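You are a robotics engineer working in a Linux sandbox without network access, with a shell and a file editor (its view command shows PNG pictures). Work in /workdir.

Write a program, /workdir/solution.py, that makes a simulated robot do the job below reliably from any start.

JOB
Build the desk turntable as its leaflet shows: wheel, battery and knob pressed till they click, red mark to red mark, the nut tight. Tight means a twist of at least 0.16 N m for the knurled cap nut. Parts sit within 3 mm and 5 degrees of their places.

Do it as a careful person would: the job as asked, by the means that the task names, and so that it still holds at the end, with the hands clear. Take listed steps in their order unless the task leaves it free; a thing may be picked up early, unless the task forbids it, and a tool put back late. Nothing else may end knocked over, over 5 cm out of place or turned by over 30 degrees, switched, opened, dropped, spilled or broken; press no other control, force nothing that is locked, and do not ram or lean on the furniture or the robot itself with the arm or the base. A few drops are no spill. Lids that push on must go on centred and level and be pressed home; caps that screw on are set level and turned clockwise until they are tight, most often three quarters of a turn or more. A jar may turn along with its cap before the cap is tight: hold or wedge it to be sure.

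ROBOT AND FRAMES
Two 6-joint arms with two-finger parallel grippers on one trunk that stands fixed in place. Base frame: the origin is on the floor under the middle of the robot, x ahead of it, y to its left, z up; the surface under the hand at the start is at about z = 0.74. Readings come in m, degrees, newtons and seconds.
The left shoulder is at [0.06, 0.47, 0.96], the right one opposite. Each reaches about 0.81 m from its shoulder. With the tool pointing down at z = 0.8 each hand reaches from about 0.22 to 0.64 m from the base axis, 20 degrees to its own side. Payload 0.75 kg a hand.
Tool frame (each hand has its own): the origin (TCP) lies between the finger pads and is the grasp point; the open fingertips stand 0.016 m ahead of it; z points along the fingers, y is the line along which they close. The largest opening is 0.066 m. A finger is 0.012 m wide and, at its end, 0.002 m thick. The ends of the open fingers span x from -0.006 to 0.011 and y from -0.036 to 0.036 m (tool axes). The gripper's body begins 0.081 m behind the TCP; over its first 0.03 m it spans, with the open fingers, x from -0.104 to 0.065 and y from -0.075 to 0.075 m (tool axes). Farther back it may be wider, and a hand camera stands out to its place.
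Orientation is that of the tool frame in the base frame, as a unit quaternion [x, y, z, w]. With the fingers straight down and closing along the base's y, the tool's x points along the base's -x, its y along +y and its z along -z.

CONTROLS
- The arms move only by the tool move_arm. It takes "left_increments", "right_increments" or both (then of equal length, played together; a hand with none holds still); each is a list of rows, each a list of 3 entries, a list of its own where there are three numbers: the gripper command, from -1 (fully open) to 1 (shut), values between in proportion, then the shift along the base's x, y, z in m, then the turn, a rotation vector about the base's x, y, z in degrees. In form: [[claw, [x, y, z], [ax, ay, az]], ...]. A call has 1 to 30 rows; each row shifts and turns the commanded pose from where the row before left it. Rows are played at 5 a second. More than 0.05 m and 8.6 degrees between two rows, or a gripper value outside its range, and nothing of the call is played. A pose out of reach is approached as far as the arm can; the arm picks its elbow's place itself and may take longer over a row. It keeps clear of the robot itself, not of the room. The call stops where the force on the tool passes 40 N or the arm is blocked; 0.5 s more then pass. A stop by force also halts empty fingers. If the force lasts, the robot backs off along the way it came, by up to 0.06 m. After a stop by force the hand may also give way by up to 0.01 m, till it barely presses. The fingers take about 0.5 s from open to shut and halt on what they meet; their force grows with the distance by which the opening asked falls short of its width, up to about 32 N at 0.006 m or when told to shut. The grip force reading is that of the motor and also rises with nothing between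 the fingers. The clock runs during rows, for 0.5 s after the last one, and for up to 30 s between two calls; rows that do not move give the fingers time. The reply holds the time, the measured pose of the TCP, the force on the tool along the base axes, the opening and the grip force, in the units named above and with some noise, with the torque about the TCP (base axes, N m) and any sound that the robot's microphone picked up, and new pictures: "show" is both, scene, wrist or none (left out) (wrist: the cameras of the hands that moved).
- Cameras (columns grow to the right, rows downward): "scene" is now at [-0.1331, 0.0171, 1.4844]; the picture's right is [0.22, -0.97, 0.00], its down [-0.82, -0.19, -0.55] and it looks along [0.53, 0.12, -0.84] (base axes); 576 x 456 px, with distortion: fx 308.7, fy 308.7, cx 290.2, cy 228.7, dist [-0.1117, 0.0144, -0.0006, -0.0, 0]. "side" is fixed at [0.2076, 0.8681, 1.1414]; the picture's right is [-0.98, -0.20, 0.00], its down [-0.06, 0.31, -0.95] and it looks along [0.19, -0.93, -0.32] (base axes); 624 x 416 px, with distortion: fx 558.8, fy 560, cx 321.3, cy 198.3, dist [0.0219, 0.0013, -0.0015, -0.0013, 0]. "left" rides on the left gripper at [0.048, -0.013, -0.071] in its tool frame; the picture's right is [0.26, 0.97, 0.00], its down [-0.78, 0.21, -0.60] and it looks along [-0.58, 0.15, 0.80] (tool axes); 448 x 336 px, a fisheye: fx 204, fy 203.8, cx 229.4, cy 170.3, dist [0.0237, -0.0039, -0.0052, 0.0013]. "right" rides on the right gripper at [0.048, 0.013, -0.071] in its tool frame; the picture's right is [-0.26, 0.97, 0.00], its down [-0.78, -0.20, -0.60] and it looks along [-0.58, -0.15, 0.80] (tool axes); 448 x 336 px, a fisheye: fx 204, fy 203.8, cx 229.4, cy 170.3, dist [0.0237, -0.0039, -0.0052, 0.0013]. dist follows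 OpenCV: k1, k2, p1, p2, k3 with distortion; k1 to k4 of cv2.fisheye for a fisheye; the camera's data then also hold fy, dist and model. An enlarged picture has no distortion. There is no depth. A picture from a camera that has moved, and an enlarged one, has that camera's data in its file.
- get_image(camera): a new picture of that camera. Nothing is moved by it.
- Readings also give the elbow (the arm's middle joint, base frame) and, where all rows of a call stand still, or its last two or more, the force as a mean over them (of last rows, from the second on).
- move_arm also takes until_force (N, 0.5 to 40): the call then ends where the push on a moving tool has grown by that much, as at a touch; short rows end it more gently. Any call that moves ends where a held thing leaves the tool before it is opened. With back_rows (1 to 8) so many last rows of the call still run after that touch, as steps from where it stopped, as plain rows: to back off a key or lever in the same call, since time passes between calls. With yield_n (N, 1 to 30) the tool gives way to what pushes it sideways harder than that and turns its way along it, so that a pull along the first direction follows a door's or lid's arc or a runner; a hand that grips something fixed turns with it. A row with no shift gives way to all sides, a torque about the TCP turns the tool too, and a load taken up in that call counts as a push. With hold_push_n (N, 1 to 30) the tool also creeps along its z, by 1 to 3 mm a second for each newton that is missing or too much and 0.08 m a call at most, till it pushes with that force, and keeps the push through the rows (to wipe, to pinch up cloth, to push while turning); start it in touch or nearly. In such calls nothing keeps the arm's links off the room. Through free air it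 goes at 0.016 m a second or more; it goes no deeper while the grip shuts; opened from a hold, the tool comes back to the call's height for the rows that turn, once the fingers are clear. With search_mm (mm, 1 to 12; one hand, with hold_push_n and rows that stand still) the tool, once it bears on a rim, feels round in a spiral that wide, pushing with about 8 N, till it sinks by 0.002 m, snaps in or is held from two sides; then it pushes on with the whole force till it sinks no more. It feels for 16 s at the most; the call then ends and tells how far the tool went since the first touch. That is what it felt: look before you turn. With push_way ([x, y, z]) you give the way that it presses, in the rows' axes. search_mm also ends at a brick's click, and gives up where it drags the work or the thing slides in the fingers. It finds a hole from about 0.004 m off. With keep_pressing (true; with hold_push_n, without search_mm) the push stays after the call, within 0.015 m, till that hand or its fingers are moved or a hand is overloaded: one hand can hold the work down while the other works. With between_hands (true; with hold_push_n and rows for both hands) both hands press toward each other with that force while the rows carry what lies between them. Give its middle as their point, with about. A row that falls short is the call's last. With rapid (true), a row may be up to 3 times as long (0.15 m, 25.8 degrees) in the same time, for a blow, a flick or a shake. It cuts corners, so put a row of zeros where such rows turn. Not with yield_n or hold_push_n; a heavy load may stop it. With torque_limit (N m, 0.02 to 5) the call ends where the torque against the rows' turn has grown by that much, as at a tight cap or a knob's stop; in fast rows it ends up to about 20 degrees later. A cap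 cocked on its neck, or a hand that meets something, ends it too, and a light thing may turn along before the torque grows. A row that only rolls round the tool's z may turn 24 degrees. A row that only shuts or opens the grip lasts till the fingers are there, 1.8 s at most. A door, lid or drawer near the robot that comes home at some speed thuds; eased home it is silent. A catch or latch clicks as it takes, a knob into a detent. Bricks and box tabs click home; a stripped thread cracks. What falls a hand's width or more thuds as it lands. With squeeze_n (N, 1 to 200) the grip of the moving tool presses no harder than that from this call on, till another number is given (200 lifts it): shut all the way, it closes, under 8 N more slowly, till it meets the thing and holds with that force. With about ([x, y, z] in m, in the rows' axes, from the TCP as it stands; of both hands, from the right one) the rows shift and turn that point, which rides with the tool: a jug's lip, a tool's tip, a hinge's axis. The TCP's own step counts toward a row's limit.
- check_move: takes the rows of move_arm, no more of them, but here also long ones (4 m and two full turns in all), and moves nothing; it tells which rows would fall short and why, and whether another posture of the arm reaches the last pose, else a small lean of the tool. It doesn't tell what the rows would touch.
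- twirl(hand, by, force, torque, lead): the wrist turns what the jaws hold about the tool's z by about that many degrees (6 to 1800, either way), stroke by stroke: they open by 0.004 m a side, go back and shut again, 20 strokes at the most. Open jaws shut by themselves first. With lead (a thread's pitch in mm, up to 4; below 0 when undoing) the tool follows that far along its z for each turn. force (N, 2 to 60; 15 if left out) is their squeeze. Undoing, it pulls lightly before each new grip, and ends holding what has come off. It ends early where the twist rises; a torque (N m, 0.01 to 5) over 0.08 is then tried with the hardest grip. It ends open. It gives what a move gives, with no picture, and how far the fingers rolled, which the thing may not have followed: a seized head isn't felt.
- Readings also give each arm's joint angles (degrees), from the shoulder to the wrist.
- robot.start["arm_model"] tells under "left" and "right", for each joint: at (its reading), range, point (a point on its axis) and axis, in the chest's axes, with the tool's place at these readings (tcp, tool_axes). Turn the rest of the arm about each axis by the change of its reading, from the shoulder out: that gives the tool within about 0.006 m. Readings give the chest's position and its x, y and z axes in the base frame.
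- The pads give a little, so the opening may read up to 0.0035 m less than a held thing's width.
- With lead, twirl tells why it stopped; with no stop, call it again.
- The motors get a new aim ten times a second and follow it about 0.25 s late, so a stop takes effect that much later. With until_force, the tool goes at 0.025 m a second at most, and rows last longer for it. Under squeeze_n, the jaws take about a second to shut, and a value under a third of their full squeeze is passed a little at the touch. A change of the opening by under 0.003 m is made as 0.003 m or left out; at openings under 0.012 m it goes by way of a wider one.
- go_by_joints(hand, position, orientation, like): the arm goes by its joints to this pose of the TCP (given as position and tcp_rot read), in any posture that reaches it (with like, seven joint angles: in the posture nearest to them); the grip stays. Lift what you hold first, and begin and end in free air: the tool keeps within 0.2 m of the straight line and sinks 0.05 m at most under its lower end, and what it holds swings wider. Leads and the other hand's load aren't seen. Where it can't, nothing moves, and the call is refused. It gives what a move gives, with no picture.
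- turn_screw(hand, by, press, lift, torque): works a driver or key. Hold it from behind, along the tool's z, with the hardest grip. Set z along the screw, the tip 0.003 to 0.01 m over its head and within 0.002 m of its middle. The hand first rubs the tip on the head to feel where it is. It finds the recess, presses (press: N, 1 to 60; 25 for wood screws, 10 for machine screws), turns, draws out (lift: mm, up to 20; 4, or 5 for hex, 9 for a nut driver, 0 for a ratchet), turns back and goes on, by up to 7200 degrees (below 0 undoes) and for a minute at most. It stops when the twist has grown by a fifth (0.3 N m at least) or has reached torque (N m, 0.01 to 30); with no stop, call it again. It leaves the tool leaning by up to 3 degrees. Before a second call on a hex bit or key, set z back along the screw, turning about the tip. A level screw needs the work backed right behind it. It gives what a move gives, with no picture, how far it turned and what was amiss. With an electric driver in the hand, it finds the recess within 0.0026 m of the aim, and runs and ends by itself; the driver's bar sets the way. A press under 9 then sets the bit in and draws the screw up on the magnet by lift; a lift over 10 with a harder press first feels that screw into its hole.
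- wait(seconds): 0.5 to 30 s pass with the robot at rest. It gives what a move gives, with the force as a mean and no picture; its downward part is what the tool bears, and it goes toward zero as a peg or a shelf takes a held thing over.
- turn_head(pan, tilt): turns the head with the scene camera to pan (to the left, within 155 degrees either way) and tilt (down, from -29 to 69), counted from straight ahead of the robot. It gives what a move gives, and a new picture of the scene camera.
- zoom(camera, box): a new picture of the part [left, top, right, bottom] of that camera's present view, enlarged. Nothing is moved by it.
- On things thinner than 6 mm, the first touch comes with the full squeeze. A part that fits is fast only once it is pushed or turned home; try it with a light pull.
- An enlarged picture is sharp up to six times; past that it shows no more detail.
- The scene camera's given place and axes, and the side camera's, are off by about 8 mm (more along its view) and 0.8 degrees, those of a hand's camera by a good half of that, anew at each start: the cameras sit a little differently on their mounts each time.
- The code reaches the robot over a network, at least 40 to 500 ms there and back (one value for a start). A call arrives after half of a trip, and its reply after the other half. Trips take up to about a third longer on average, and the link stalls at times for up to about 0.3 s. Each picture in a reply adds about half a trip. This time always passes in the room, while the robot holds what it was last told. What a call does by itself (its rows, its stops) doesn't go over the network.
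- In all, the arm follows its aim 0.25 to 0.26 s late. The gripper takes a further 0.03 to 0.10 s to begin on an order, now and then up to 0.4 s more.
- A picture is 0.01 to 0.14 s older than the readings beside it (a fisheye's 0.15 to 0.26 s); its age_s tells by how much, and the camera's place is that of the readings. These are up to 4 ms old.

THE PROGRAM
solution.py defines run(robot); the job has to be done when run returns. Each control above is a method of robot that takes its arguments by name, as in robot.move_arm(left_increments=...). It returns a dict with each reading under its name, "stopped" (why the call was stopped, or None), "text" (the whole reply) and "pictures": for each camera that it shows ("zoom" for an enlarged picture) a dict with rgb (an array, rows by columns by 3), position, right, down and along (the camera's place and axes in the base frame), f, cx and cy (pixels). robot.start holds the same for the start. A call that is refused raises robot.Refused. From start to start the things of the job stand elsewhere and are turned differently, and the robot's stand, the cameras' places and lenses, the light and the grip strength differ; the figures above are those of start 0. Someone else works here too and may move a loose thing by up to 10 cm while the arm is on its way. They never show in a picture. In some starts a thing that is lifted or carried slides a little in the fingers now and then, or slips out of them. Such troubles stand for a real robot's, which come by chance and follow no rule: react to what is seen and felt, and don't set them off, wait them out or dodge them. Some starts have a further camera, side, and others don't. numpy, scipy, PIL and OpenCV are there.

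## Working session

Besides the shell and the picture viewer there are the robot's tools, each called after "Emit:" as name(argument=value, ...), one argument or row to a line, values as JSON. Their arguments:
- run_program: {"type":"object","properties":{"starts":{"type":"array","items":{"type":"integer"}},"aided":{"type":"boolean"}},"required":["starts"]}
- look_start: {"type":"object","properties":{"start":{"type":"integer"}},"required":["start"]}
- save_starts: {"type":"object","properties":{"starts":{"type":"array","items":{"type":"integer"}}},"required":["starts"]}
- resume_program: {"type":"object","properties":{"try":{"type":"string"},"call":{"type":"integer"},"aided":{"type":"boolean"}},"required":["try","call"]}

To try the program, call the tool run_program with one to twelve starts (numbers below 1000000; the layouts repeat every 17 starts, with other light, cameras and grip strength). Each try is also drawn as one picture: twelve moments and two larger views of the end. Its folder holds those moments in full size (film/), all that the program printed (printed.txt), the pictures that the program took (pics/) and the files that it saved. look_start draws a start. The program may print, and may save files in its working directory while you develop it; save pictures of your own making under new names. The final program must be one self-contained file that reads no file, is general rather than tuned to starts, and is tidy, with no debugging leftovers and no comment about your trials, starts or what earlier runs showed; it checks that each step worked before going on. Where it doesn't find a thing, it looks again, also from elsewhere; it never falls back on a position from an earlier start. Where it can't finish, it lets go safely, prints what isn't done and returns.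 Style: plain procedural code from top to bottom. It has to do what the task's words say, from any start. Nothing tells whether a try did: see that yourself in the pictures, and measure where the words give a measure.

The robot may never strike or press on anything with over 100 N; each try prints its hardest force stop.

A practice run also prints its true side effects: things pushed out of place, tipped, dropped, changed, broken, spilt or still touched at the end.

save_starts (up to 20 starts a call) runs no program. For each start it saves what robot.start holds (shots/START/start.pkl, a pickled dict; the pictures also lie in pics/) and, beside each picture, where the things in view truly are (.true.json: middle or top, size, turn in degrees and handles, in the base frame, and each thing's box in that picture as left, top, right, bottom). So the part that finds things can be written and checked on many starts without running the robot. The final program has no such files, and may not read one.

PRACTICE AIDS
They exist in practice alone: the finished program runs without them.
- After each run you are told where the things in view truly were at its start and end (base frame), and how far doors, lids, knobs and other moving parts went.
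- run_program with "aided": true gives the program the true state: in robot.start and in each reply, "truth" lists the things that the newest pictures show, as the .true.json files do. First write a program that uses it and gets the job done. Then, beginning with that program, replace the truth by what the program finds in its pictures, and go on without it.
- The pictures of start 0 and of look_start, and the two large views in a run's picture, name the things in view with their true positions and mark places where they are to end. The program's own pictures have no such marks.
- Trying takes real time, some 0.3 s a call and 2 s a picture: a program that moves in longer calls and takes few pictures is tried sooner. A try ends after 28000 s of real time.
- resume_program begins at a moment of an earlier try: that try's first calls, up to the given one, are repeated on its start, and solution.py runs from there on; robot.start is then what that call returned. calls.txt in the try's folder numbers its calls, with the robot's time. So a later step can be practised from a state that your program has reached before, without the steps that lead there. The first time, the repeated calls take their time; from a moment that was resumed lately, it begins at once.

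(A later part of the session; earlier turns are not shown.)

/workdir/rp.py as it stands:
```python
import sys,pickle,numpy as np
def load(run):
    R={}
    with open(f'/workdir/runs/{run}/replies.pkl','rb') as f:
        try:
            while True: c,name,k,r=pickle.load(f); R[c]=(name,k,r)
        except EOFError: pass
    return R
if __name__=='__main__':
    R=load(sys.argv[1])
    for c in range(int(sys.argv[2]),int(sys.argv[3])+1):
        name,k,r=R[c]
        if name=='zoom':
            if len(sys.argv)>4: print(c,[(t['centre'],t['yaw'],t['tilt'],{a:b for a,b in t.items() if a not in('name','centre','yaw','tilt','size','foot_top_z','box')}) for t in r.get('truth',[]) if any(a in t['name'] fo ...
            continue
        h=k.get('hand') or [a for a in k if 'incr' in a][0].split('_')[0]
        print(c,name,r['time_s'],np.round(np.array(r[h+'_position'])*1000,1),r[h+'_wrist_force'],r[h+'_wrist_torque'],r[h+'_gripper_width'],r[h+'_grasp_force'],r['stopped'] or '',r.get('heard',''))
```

View /workdir/v/a.png

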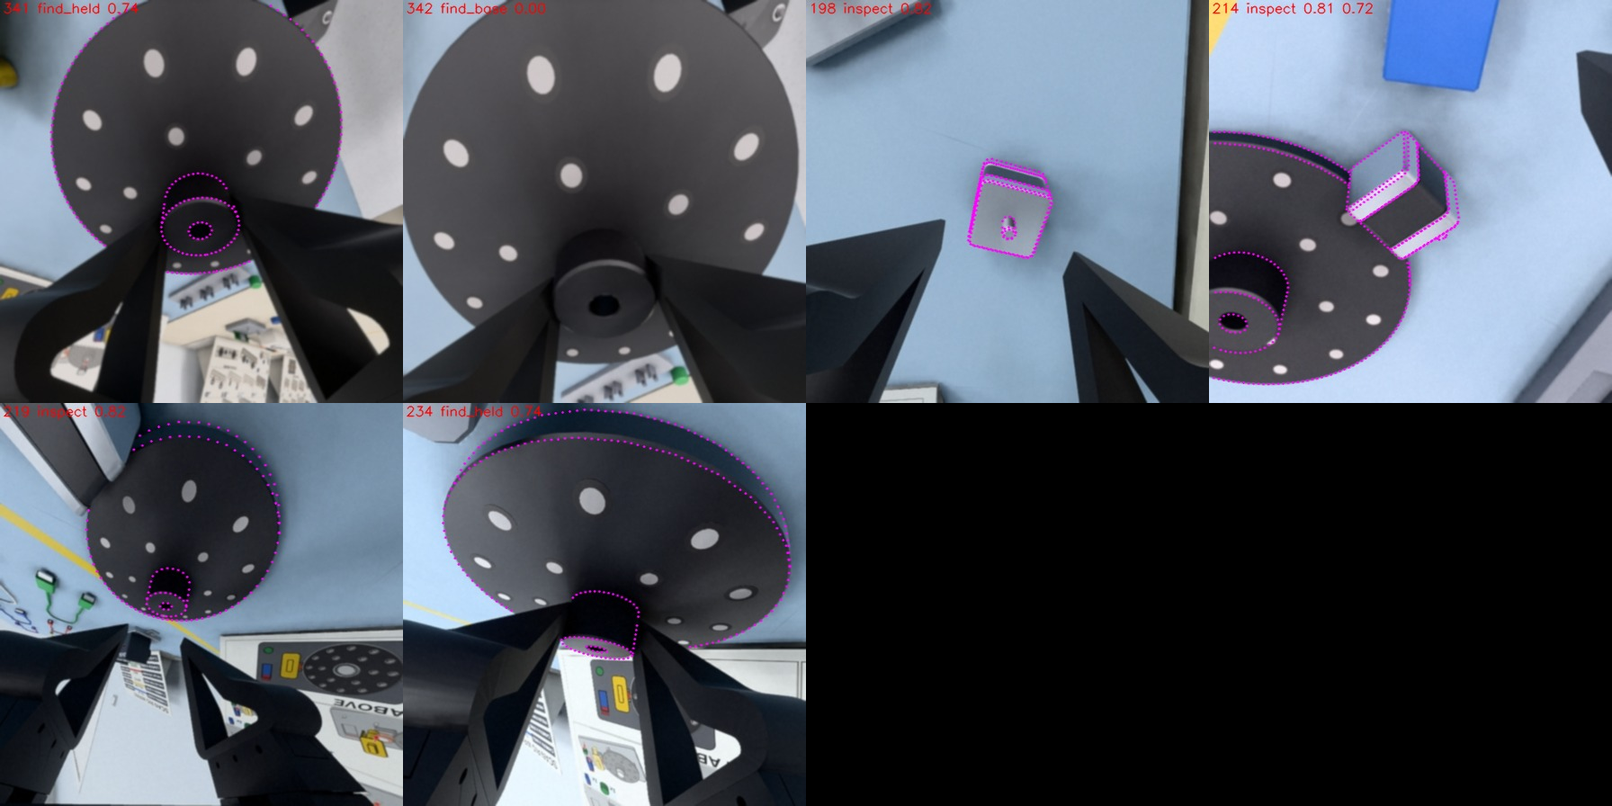

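```bash
cd /workdir && python3 rp.py 017_start3 224 236 motor platter | cut -c1-190; ls runs/017_start3/film; ./mo 2 0.9 runs/017_start3/ov/0211_survey.jpg runs/017_start3/ov/0230_survey.jpg; ls runs/017_start3/ov | grep survey | tr '\n' ' '
```

```text
224 move_arm 412.3 [ 437.4 -151.   768. ] [-7.3, 11.2, 3.4] [0.17, -0.09, 0.02] 0.0351 33.2  
225 move_arm 413.9 [ 435.7 -147.6  772.1] [8.1, -14.8, -7.6] [-0.13, -0.11, -0.02] 0.0348 32.6  
226 move_arm 415.8 [ 428.5 -132.9  770.9] [-1.7, 3.1, -1.2] [-0.11, -0.04, 0.0] 0.0346 32.7 stopped in row 6 (left hand): the arm was blocked; the commanded pose is now the measured one 
227 move_arm 417.7 [ 426.1 -125.9  785. ] [2.6, -5.7, -0.8] [0.18, 0.13, 0.03] 0.0346 31.4 stopped in row 6 (left hand): the arm was blocked; the commanded pose is now the measured one 
228 go_by_joints 419.4 [502.6  27.2 793.8] [-8.2, 2.5, -0.3] [0.39, 0.03, 0.04] 0.0346 32.3 stopped (left hand): the force on the tool passed its limit at 40 N (the readings are from after t
229 [([0.347, -0.109, 0.754], -101.0, 90, {}), ([0.499, 0.017, 0.773], 179.0, 3, {})]
230 [([0.347, -0.109, 0.754], -101.0, 90, {}), ([0.499, 0.017, 0.773], 179.0, 3, {})]
231 [([0.347, -0.109, 0.754], -101.0, 90, {}), ([0.5, 0.017, 0.773], 179.0, 3, {})]
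232 move_arm 424.1 [518.6 -24.6 776.4] [-3.2, 5.4, 5.8] [0.05, 0.09, 0.03] 0.0343 32.4  
233 move_arm 426.4 [533.3 -18.7 763.4] [1.4, -0.3, 1.5] [-0.04, -0.24, 0.0] 0.0346 33.1 stopped in row 8 (left hand): the force on the tool passed its limit at 40 N (the readings are from af
234 [([0.347, -0.109, 0.754], -101.0, 90, {}), ([0.542, -0.018, 0.755], 167.0, 0, {})]
235 move_arm 433.7 [515.6 198.8 782.2] [7.1, -3.7, -7.9] [0.14, -0.14, 0.08] 0.0346 33.0  
236 move_arm 434.9 [515.3 199.3 782.2] [7.0, -2.8, -6.8] [0.19, -0.09, 0.1] 0.0346 32.9  
00_0s.png
01_27s.png
02_65s.png
03_87s.png
04_112s.png
05_172s.png
06_213s.png
07_306s.png
08_377s.png
09_477s.png
10_658s.png
11_699s.png
0004_survey.jpg 0052_survey.jpg 0081_survey.jpg 0097_survey.jpg 0110_survey.jpg 0134_survey.jpg 0158_survey.jpg 0172_survey.jpg 0195_survey.jpg 0209_survey.jpg 0229_survey.jpg 0241_survey.jpg 0266_survey.jpg 0288_survey.jpg 0310_survey.jpg 0336_survey.jpg 0358_survey.jpg Traceback (most recent call last):
  File "/workdir/montage.py", line 12, in <module>
    montage(sys.argv[4:],sys.argv[1],int(sys.argv[2]),float(sys.argv[3]))
    ~~~~~~~^^^^^^^^^^^^^^^^^^^^^^^^^^^^^^^^^^^^^^^^^^^^^^^^^^^^^^^^^^^^^^
  File "/workdir/montage.py", line 4, in montage
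    ims=[Image.open(f).convert('RGB') if isinstance(f,str) else f for f in files]
         ~~~~~~~~~~^^^
    fp = builtins.open(filename, "rb")
FileNotFoundError: [Errno 2] No such file or directory: 'runs/017_start3/ov/0211_survey.jpg'
```

View /workdir/v/a.png

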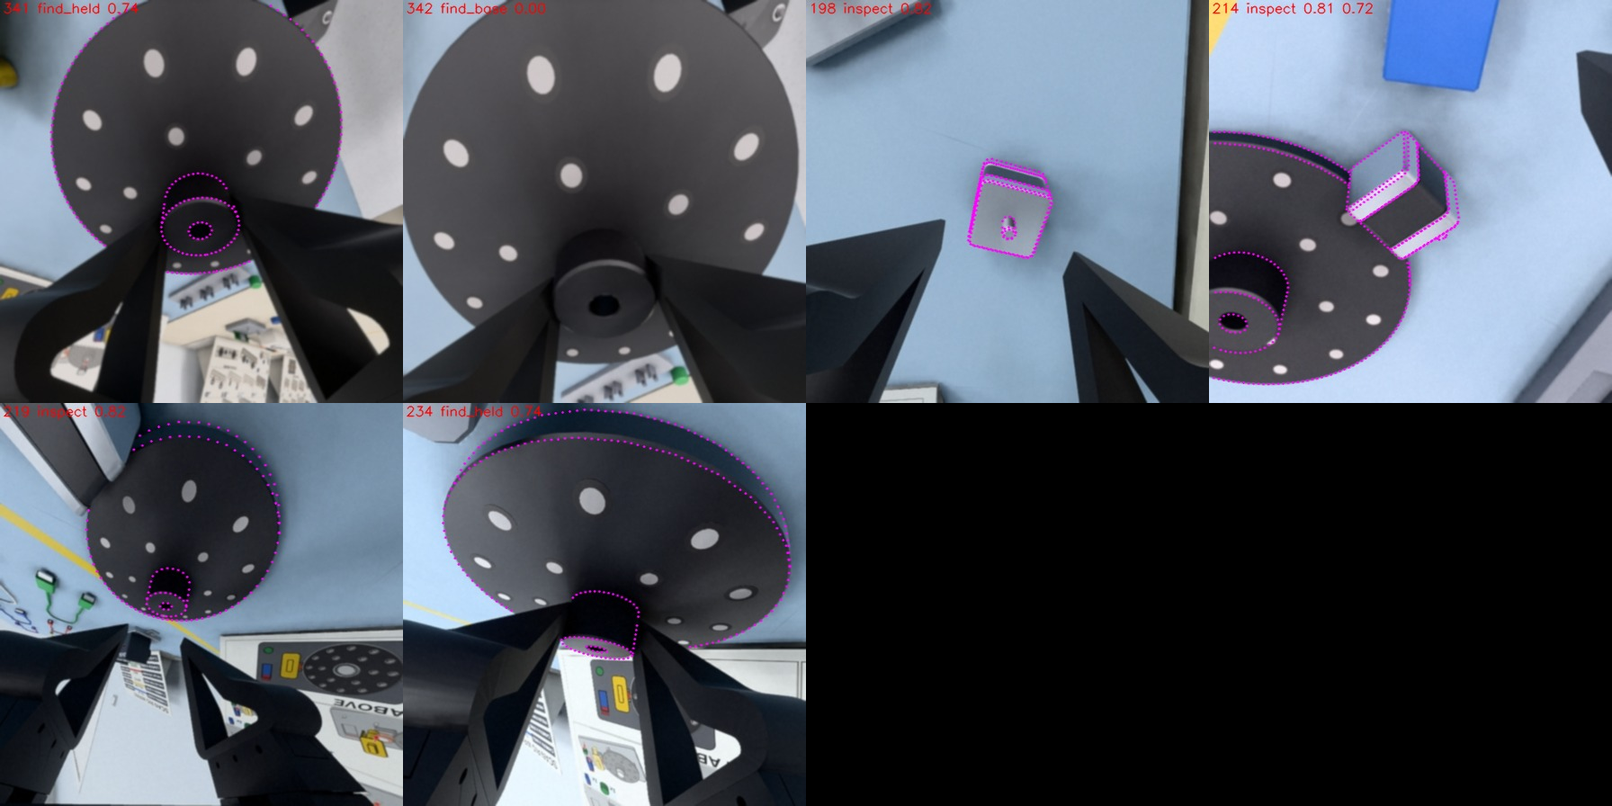

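```bash
cd /workdir && python3 - <<'E'
from rp import load
R=load('017_start3')
for c in (224,225,226,227,228,232,233): print(c,R[c][2]['left_joint angles'],R[c][2]['left_elbow'])
print(R[226][1]['left_increments'][:7])
print(R[226][2]['text'][-700:])
E
./mo 2 0.9 runs/017_start3/ov/0209_survey.jpg runs/017_start3/ov/0229_survey.jpg
```

```text
224 [58.9, 69.8, 0.0, 39.4, -2.0, 25.8, -3.7] [0.2161, 0.211, 1.008]
225 [58.9, 68.5, 0.0, 40.9, -1.9, 26.5, -3.8] [0.2149, 0.212, 1.015]
226 [58.9, 67.4, 0.0, 40.0, -1.8, 35.6, -3.8] [0.215, 0.2131, 1.02]
227 [58.9, 66.8, 0.0, 36.8, -2.1, 43.4, -3.5] [0.215, 0.2138, 1.0229]
228 [45.5, 54.8, 0.0, 54.9, -1.8, 51.5, -2.5] [0.256, 0.271, 1.084]
232 [47.5, 69.8, 0.0, 29.2, -1.5, 58.8, -6.4] [0.264, 0.2471, 1.0081]
233 [42.9, 61.2, 0.0, 54.9, 21.9, 28.6, -36.1] [0.274, 0.271, 1.052]
[[1.0, [-0.0014623458328256902, 0.002898330854739953, -0.011172640607193899], [0.8248020862678419, 0.35110186088086004, -0.047515225904154655]], [1.0, [-0.00035217797276317244, 0.0014385955260399895, 0.02655816483468607], [0.0157057052831796, -0.03547306899517023, 0.1371389503562758]], [1.0, [0.0012213787489860125, -0.0010144998711728874, 0.03317973923345869], [-0.7217394159419241, -0.4798848722487506, 0.1683518915085318]], [1.0, [-0.00034644884035532186, 0.0017244581470425545, 0.026603044321226208], [0.011748984490737469, -0.03271639030898698, 0.1988858287043283]], [1.0, [-0.0003150595434381671, 0.0017953549430019962, 0.026595205133839384], [0.0069022919577266416, -0.026607419077579922, 0.23049903903045912]], [1.0, [0.0003057067966863087, 0.0022429691136912028, 0.026550559021149524], [-0.03373147624164804, 0.055129366391136615, 0.17845005514173207]], [1.0, [-0.0010953423263645732, 0.0018103378414325562, -0.006706333024769606], [0.735800001946905, 0.4451947406865069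, -9.88000778637835e-15]]]
ngles: [58.9, 67.4, 0.0, 40.0, -1.8, 35.6, -3.8]
left_elbow: [0.215, 0.2131, 1.02]
right_position: [0.3113, -0.4917, 1.0308]
right_tcp_rot: [0.043, 0.999, -0.001, -0.011]
right_wrist_force: [-0.9, 0.2, 0.2]
right_wrist_torque: [0.02, -0.1, -0.03]
right_gripper_width: 0.066
right_grasp_force: 0.1
right_joint angles: [-4.8, -19.0, 0.0, 115.2, -0.2, 85.1, 0.0]
right_elbow: [0.0191, -0.4669, 1.2629]
left joints allow a turn about the tool's z of: [170.0, -180.0]
chest position: [0.0, 0.0001, 0.96]
chest axes: [[1.0, 0.0, 0.0], [0.0, 1.0, 0.0], [0.0, 0.0, 1.0]]
head pan, tilt: [0.0, 50.0]
stops so far: 1
stopped in row 6 (left hand): the arm was blocked; the commanded pose is now the measured one
```

View /workdir/v/a.png

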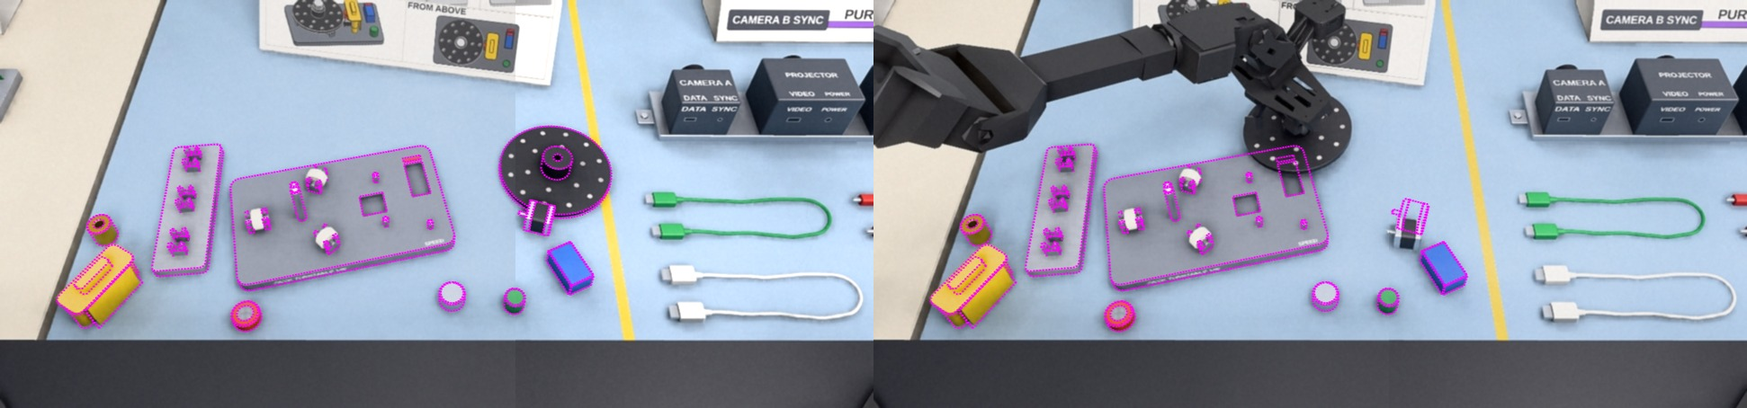

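```bash
cd /workdir && grep -c "left the tool" runs/01[57]*/log.txt | grep -v ':0' | tr '\n' ' '; for s in 5 7 8 11 16; do echo "== $s"; W=175 ./lg 017_start$s 0 9999 '<<|False\)|\(None False|insert $|make_room .|put_aside .|pick $|inspect.*None|missing \[.+\]' | grep -v 'heard: snap' | head -14; done
```

```text
runs/015_start12/log.txt:1 runs/017_start3/log.txt:1 == 5
312 <<  row 2 (row 2: joint 2 at its end (1 is at the shoulder); short by 0.007 m and 0.0 degrees)
316 pick 
428 insert 
432 survey missing ['motor']
432 put_aside right
== 7
369 insert 
373 survey missing ['roller 1']
373 put_aside left
== 8
261 check_seat 3 -> (<448.4,-131.0,748.9 t4.4 y-41> False) [[0.84]] [-1.2 -1.8 1. -3.6 2.2 0.2]
300 check_seat 3 -> (<449.0,-130.4,746.6 t4.9 y-42> False) [[0.82]] [ 0. -1.1 -1. -4.5 1.6 -0.4]
== 11
300 insert 
305 survey missing ['roller 1']
305 put_aside left
360 check_seat 3 -> (<405.4,-34.0,746.5 t4.9 y-55> False) [[0.8]] [ 0.2 -1.2 -0.6 -4.5 2.2 -0.2]
422 inspect bearing [[0.85, 0.83, 0.2]] None
422 pick 
445 check_seat 4 -> (<357.1,40.2,755.3 t2.3 y-55> False) [[0.83]] [-0. 1.1 2.5 2.4 -0.5 0. ]
== 16
82 survey missing ['roller 1', 'roller 2', 'roller 3']
141 inspect bearing [[0.13]] None
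141 pick 
```

```bash
cd /workdir && ls && wc -l src/*.py && cat src/1_*.py src/2_*.py
```

```text
build.sh
dev
ed.py
lg
mo
montage.py
pics
rp.py
runs
shots
solution.py
src
st.py
start0
t1.py
t10.py
t11.py
t12.py
t13.py
t14.py
t15.py
t16.py
t17.py
t18.py
t19.py
t2.py
t20.py
t3.py
t4.py
t5.py
t6.py
t7.py
t8.py
t9.py
v
  178 src/1_geometry.py
  118 src/2_things.py
  180 src/3_arms.py
  165 src/4_seeing.py
  304 src/5_finding.py
  207 src/6_planning.py
   72 src/7_calibrate.py
  396 src/8_handling.py
   94 src/9_run.py
 1714 total
"""Builds the desk turntable.

Every part is found by fitting its outline to the pictures. The base is pulled into easy reach,
and the parts are fitted in the leaflet's order, each one checked before the next.
Lengths are in mm, angles in degrees, forces in N; a pose is a 4 x 4 matrix.
"""
import cv2
import numpy as np
from numpy.linalg import inv, norm
from scipy.optimize import least_squares
from scipy.spatial import ConvexHull
from scipy.spatial.transform import Rotation

TABLE = 740.0
SIDE = {'left': 1, 'right': -1}
UP = np.array([0.0, 0.0, 1.0])

ARMS = {}    # for each hand: its readings, its command, its calibration and what it holds
THINGS = {}  # the pose of each thing that lies on the table
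WORLD = {}   # the work area, the head camera's data, and the part that went into each finished step


# ---------------------------------------------------------------- geometry

def unit(v):
    return v / (norm(v, axis=-1, keepdims=True) + 1e-12)


def shift(p):
    T = np.eye(4)
    T[:3, 3] = p
    return T


def turn(axis, angle):
    """A turn about axis 0, 1 or 2."""
    T = np.eye(4)
    i, j = (axis + 1) % 3, (axis + 2) % 3
    T[i, i] = T[j, j] = np.cos(np.radians(angle))
    T[j, i] = np.sin(np.radians(angle))
    T[i, j] = -T[j, i]
    return T


def pose(R, p):
    T = shift(p)
    T[:3, :3] = R
    return T


def apply(T, points):
    return np.asarray(points, float) @ T[:3, :3].T + T[:3, 3]


def raised(T, height):
    return shift(UP * height) @ T


def twisted(T, step, about):
    """T shifted by step[:3] and turned by step[3:] about a point."""
    R = Rotation.from_rotvec(step[3:], degrees=True).as_matrix()
    return pose(R, about + step[:3] - R @ about) @ T


def offset(T, start, about=None):
    """The step by which twisted() takes start to T."""
    about = start[:3, 3] if about is None else about
    D = T @ inv(start)
    return np.r_[apply(D, about) - about, Rotation.from_matrix(D[:3, :3]).as_rotvec(degrees=True)]


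def angle_between(a, b):
    return np.degrees(np.arccos(np.clip(unit(a) @ unit(b), -1, 1)))


def heading(v):
    return np.degrees(np.arctan2(v[1], v[0]))


def on_table(x, y, yaw=0):
    return shift([x, y, TABLE]) @ turn(2, yaw)


# ---------------------------------------------------------------- shapes
# A shape has edges (two ends and the normals of the two faces) and convex solids.

def circle(r, z, x=0, y=0, n=32):
    a = np.arange(n) * 2 * np.pi / n
    r = r / np.cos(np.pi / n) ** 0.67
    return np.c_[x + r * np.cos(a), y + r * np.sin(a), np.full(n, z)]


def rectangle(width, length, z, x=0, y=0, r=0, n=6):
    corners = [(1, 1), (-1, 1), (-1, -1), (1, -1)]
    return np.array([[x + sx * (width / 2 - r) + r * np.cos(a), y + sy * (length / 2 - r) + r * np.sin(a), z]
                     for k, (sx, sy) in enumerate(corners)
                     for a in (k + np.linspace(0, 1, n if r else 1)) * np.pi / 2])


def solid(points):
    """The convex hull of the points, without edges."""
    points = np.array(points, float)
    planes = np.unique(ConvexHull(points).equations.round(4), axis=0)
    middle = (points.min(0) + points.max(0)) / 2
    body = planes[:, :3], -planes[:, 3], middle, norm(points - middle, axis=1).max()
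    return {'edges': np.zeros((0, 4, 3)), 'solids': [body]}


def loft(*rings):
    """The convex body through rings of equally many points."""
    v = np.array(rings, float)
    w = np.roll(v, -1, 1)
    side = unit(np.cross(w[1:] - v[:-1], v[1:] - w[:-1]))
    cap = np.tile(UP, (1, v.shape[1], 1))
    face = np.concatenate([-cap, side, cap])
    edges = np.concatenate([np.stack([v, w, face[:-1], face[1:]], 2).reshape(-1, 4, 3),
                            np.stack([v[:-1], v[1:], side, np.roll(side, 1, 1)], 2).reshape(-1, 4, 3)])
    return {'edges': edges, 'solids': solid(v.reshape(-1, 3))['solids']}


def lathe(*profile, x=0, y=0, n=32):
    return loft(*[circle(r, z, x, y, n) for r, z in profile])


def block(width, length, bottom, top, x=0, y=0, r=0):
    return loft(rectangle(width, length, bottom, x, y, r), rectangle(width, length, top, x, y, r))


def mark(ring, normal=UP, closed=True):
    """A line drawn on a face."""
    v = np.array(ring, float)
    n = np.tile(unit(np.array(normal, float)), (len(v), 1))
    edges = np.stack([v, np.roll(v, -1, 0), n, 0 * n], 1)
    return {'edges': edges if closed else edges[:-1], 'solids': []}


def moved(shape, T):
    R = T[:3, :3]
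    edges = shape['edges'] @ R.T
    edges[:, :2] += T[:3, 3]
    return {'edges': edges,
            'solids': [(n @ R.T, d + n @ R.T @ T[:3, 3], apply(T, c), r) for n, d, c, r in shape['solids']]}


def join(*shapes):
    return {'edges': np.concatenate([np.zeros((0, 4, 3))] + [s['edges'] for s in shapes]),
            'solids': [body for s in shapes for body in s['solids']]}


def inside(points, solids, grow):
    """Which of the points lie in one of the solids, grown by a margin."""
    result = np.zeros(len(points), bool)
    for normals, distances, _, _ in solids:
        result |= (points @ normals.T < distances + grow).all(1)
    return result


def hidden(points, eye, solids, grow):
    """Which of the points have one of the solids, grown by a margin, between them and the eye."""
    result = np.zeros(len(points), bool)
    if not solids or not len(points):
        return result
    ray = eye - points
    way = unit(ray)
    to_solid = np.array([body[2] for body in solids])[:, None] - points
    along = np.maximum((to_solid * way).sum(2), 0)
    reach = np.array([body[3] for body in solids])[:, None] + 1.5 * max(grow, 0)
    near = (to_solid ** 2).sum(2) - along ** 2 < reach ** 2
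    for i in np.nonzero(near.any(1))[0]:
        normals, distances = solids[i][:2]
        k = np.nonzero(near[i] & ~result)[0]
        rate = ray[k] @ normals.T
        t = (distances + grow - points[k] @ normals.T) / np.where(np.abs(rate) < 1e-9, 1e-9, rate)
        enters = np.where(rate <= -1e-9, t, 0).max(1, initial=0)
        result[k] = enters < np.where(rate > -1e-9, t, 1).min(1, initial=1)
    return result


# ---------------------------------------------------------------- the kit
# Each part's own frame has z up as it is fitted and its origin under its middle;
# a roller's has z along the axle and its origin in the middle.

SPINDLE = np.array([-45.0, 0.0, 0.0])
FORKS = [shift(SPINDLE) @ turn(2, a) @ shift([50, 0, 0]) for a in (180, 60, -60)]


def fork_shape(floor):
    pieces = []
    for x in (-9.3, 9.3):
        pieces.append(block(5, 15.7, floor, floor + 11.7, x))
        pieces += [loft(rectangle(5, 5.5, floor + 11.7, x, side * 5.1), rectangle(5, 2.9, floor + 21, x, side * 6.6))
                   for side in (-1, 1)]
    return join(*pieces)


def pin_shape(x, y, top):
    return lathe((2.9, 14), (2.9, top - 0.8), (2.1, top), x=x, y=y, n=16)


SHAPES = {
    'base': join(
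        block(250, 150, 0, 14, r=12.2),
        lathe((5, 14), (5, 70.3), (4.3, 71), x=-45, n=20), lathe((4, 71), (4, 79.8), (2.8, 81), x=-45, n=20),
        mark(rectangle(28.6, 28.6, 14.01, 40.3)), mark(rectangle(22.6, 50.5, 14.01, 100, 25)),
        mark(rectangle(22, 6.3, 14.1, 100, 56.6)),
        pin_shape(50, 33, 28), pin_shape(50, -33, 28), pin_shape(100, -48, 26),
        *[moved(fork_shape(14), T) for T in FORKS]),
    'holder': join(
        block(60, 180, 0, 12, r=6),
        *[moved(fork_shape(11), shift([0, y, 0]) @ turn(2, 90)) for y in (-60, 0, 60)]),
    'roller': join(
        lathe((10.5, -6), (12, -4.5), (12, 4.5), (10.5, 6)), lathe((3, -12.7), (3, 12.7), n=16)),
    'motor': join(
        loft(rectangle(26, 26, 0, r=2), rectangle(28, 28, 1, r=3), rectangle(28, 28, 6.5, r=3)),
        block(27.9, 27.9, 6.5, 23.5, r=3),
        loft(rectangle(28, 28, 23.5, r=3), rectangle(28, 28, 29.4, r=3), rectangle(26.8, 26.8, 30, r=2.4)),
        lathe((2.45, 30), (2.45, 39.4), (1.85, 40), n=16)),
    'bearing': join(
        lathe((13, 0), (13, 26.5), (12.5, 27)), mark(circle(6.2, 27.01)), mark(circle(6.2, -0.01), -UP)),
    'wheel': join(
        lathe((13.5, 0), (15, 1.5), (15, 12.5), (13.5, 14)), mark(circle(9, 14.01))),
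    'platter': join(
        lathe((70, 0), (70, 8), n=48), lathe((18, 8), (18, 30)), mark(circle(5.4, 30.01))),
    'nut': lathe((14, 0), (14, 14.5), (12.5, 16)),
    'guard': join(
        block(36, 82, 41.5, 44, r=8), block(12, 40, 44, 56, r=3.2), block(3, 64, 0, 41.5, x=16.3),
        lathe((8, 0), (8, 41.5), y=33, n=20), lathe((8, 0), (8, 41.5), y=-33, n=20)),
    'knob': lathe((11, 0), (11, 18.5), (9.5, 20)),
    'battery': join(
        loft(rectangle(20, 48, 0, r=0.3, n=2), rectangle(22, 50, 1, r=1, n=2),
             rectangle(22, 50, 29, r=1, n=2), rectangle(20, 48, 30, r=0.3, n=2)),
        mark(rectangle(19, 8.2, 30.05, y=19))),
}

MIDDLES = {kind: (shape['edges'][:, 0].min(0) + shape['edges'][:, 0].max(0)) / 2 for kind, shape in SHAPES.items()}
SIZES = {kind: norm(shape['edges'][:, 0] - MIDDLES[kind], axis=1).max() for kind, shape in SHAPES.items()}

NAMES = ['base', 'platter', 'holder', 'guard', 'battery', 'wheel', 'knob', 'bearing', 'motor',
         'roller 1', 'roller 2', 'roller 3', 'nut']

# Colour against the mat (logarithms of red / green, blue / green and brightness), and its spread.
TONES = {
    'base': ((0.09, -0.02, -0.3), (0.04, 0.04, 0.25)),
    'holder': ((0.09, -0.02, -0.3), (0.04, 0.04, 0.25)),
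    'platter': ((0.12, -0.04, -1.25), (0.15, 0.15, 0.45)),
    'guard': ((0.3, -1.35, -0.45), (0.15, 0.45, 0.45)),
    'battery': ((-0.55, 0.5, -0.5), (0.35, 0.2, 0.5)),
    'wheel': ((1.0, -0.6, -0.6), (0.4, 0.45, 0.5)),
    'knob': ((-0.6, -0.53, -0.55), (0.25, 0.15, 0.5)),
    'bearing': ((0.25, -1.4, -0.75), (0.12, 0.5, 0.45)),
    'motor': ((0.05, 0.0, -1.4), (0.2, 0.2, 0.5)),
    'roller': ((0.13, -0.14, 0.15), (0.05, 0.05, 0.25)),
    'nut': ((0.095, -0.05, -0.02), (0.035, 0.04, 0.3)),
}

# The ways a thing may lie, the usual ones first, and the turn after which it looks the same again (0: round).
UPRIGHT, ON_SIDE, UPSIDE_DOWN = np.eye(4), turn(1, 90), turn(1, 180)
RESTS = {
    'base': [(UPRIGHT, 360)],
    'holder': [(UPRIGHT, 180)],
    'platter': [(UPRIGHT, 0)],
    'guard': [(UPRIGHT, 360)],
    'battery': [(ON_SIDE, 180), (UPRIGHT, 180), (turn(0, 90), 180)],
    'wheel': [(UPRIGHT, 0), (UPSIDE_DOWN, 0), (ON_SIDE, 360)],
    'knob': [(UPRIGHT, 0), (UPSIDE_DOWN, 0), (ON_SIDE, 360)],
    'bearing': [(UPRIGHT, 0), (ON_SIDE, 180)],
    'motor': [(UPRIGHT, 90), (ON_SIDE, 360)],
    'roller': [(ON_SIDE, 180), (turn(1, 43), 360), (UPRIGHT, 0)],
    'nut': [(UPRIGHT, 0), (UPSIDE_DOWN, 0), (ON_SIDE, 360)],
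}

# The leaflet's steps: the part and its seat in the base's frame.
STEPS = [('roller', T @ shift([0, 0, 29.5]) @ turn(1, 90)) for T in FORKS] + [
    ('motor', shift([40.3, 0, 7.5])),
    ('bearing', shift(SPINDLE + 14.3 * UP)),
    ('wheel', shift([40.3, 0, 38.5])),
    ('platter', shift(SPINDLE + 41.3 * UP)),
    ('nut', shift(SPINDLE + 71.5 * UP)),
    ('guard', shift([50, 0, 14])),
    ('knob', shift([100, -48, 14])),
    ('battery', shift([100, 25, 6])),
]

# One finger in the tool's frame, the hand being shut: its outline in the hand's camera, and its body.
FINGER = join(
    mark([[-16.66, 3.91, -25], [-2.5, 0.07, 16], [7.76, 0.15, 17.4], [14.3, 16.3, -16.5]], (0.6, 0, -0.8), closed=False),
    solid([[-2.5, 0, 16], [7.8, 0, 17.4], [7.8, 1, 17.4], [-2.5, 1, 16],
           [-20, 5, -35], [22, 5, -35], [-14, 25, -35], [18, 25, -35]]),
    solid([[-20, 5, -33], [21, 5, -29], [-14, 25, -33], [19, 24, -27], [26, 5, -36], [26, 24, -35], [28, 5, -45],
           [28, 26, -45], [-24, 6, -45], [-24, 26, -45], [22, 7, -81], [22, 26, -81], [-20, 7, -81], [-20, 26, -81]]))


def fingers_shape(opening):
    return join(*[moved(FINGER, pose(np.diag([1, side, 1]), [0, side * opening / 2, 0])) for side in (1, -1)])
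```

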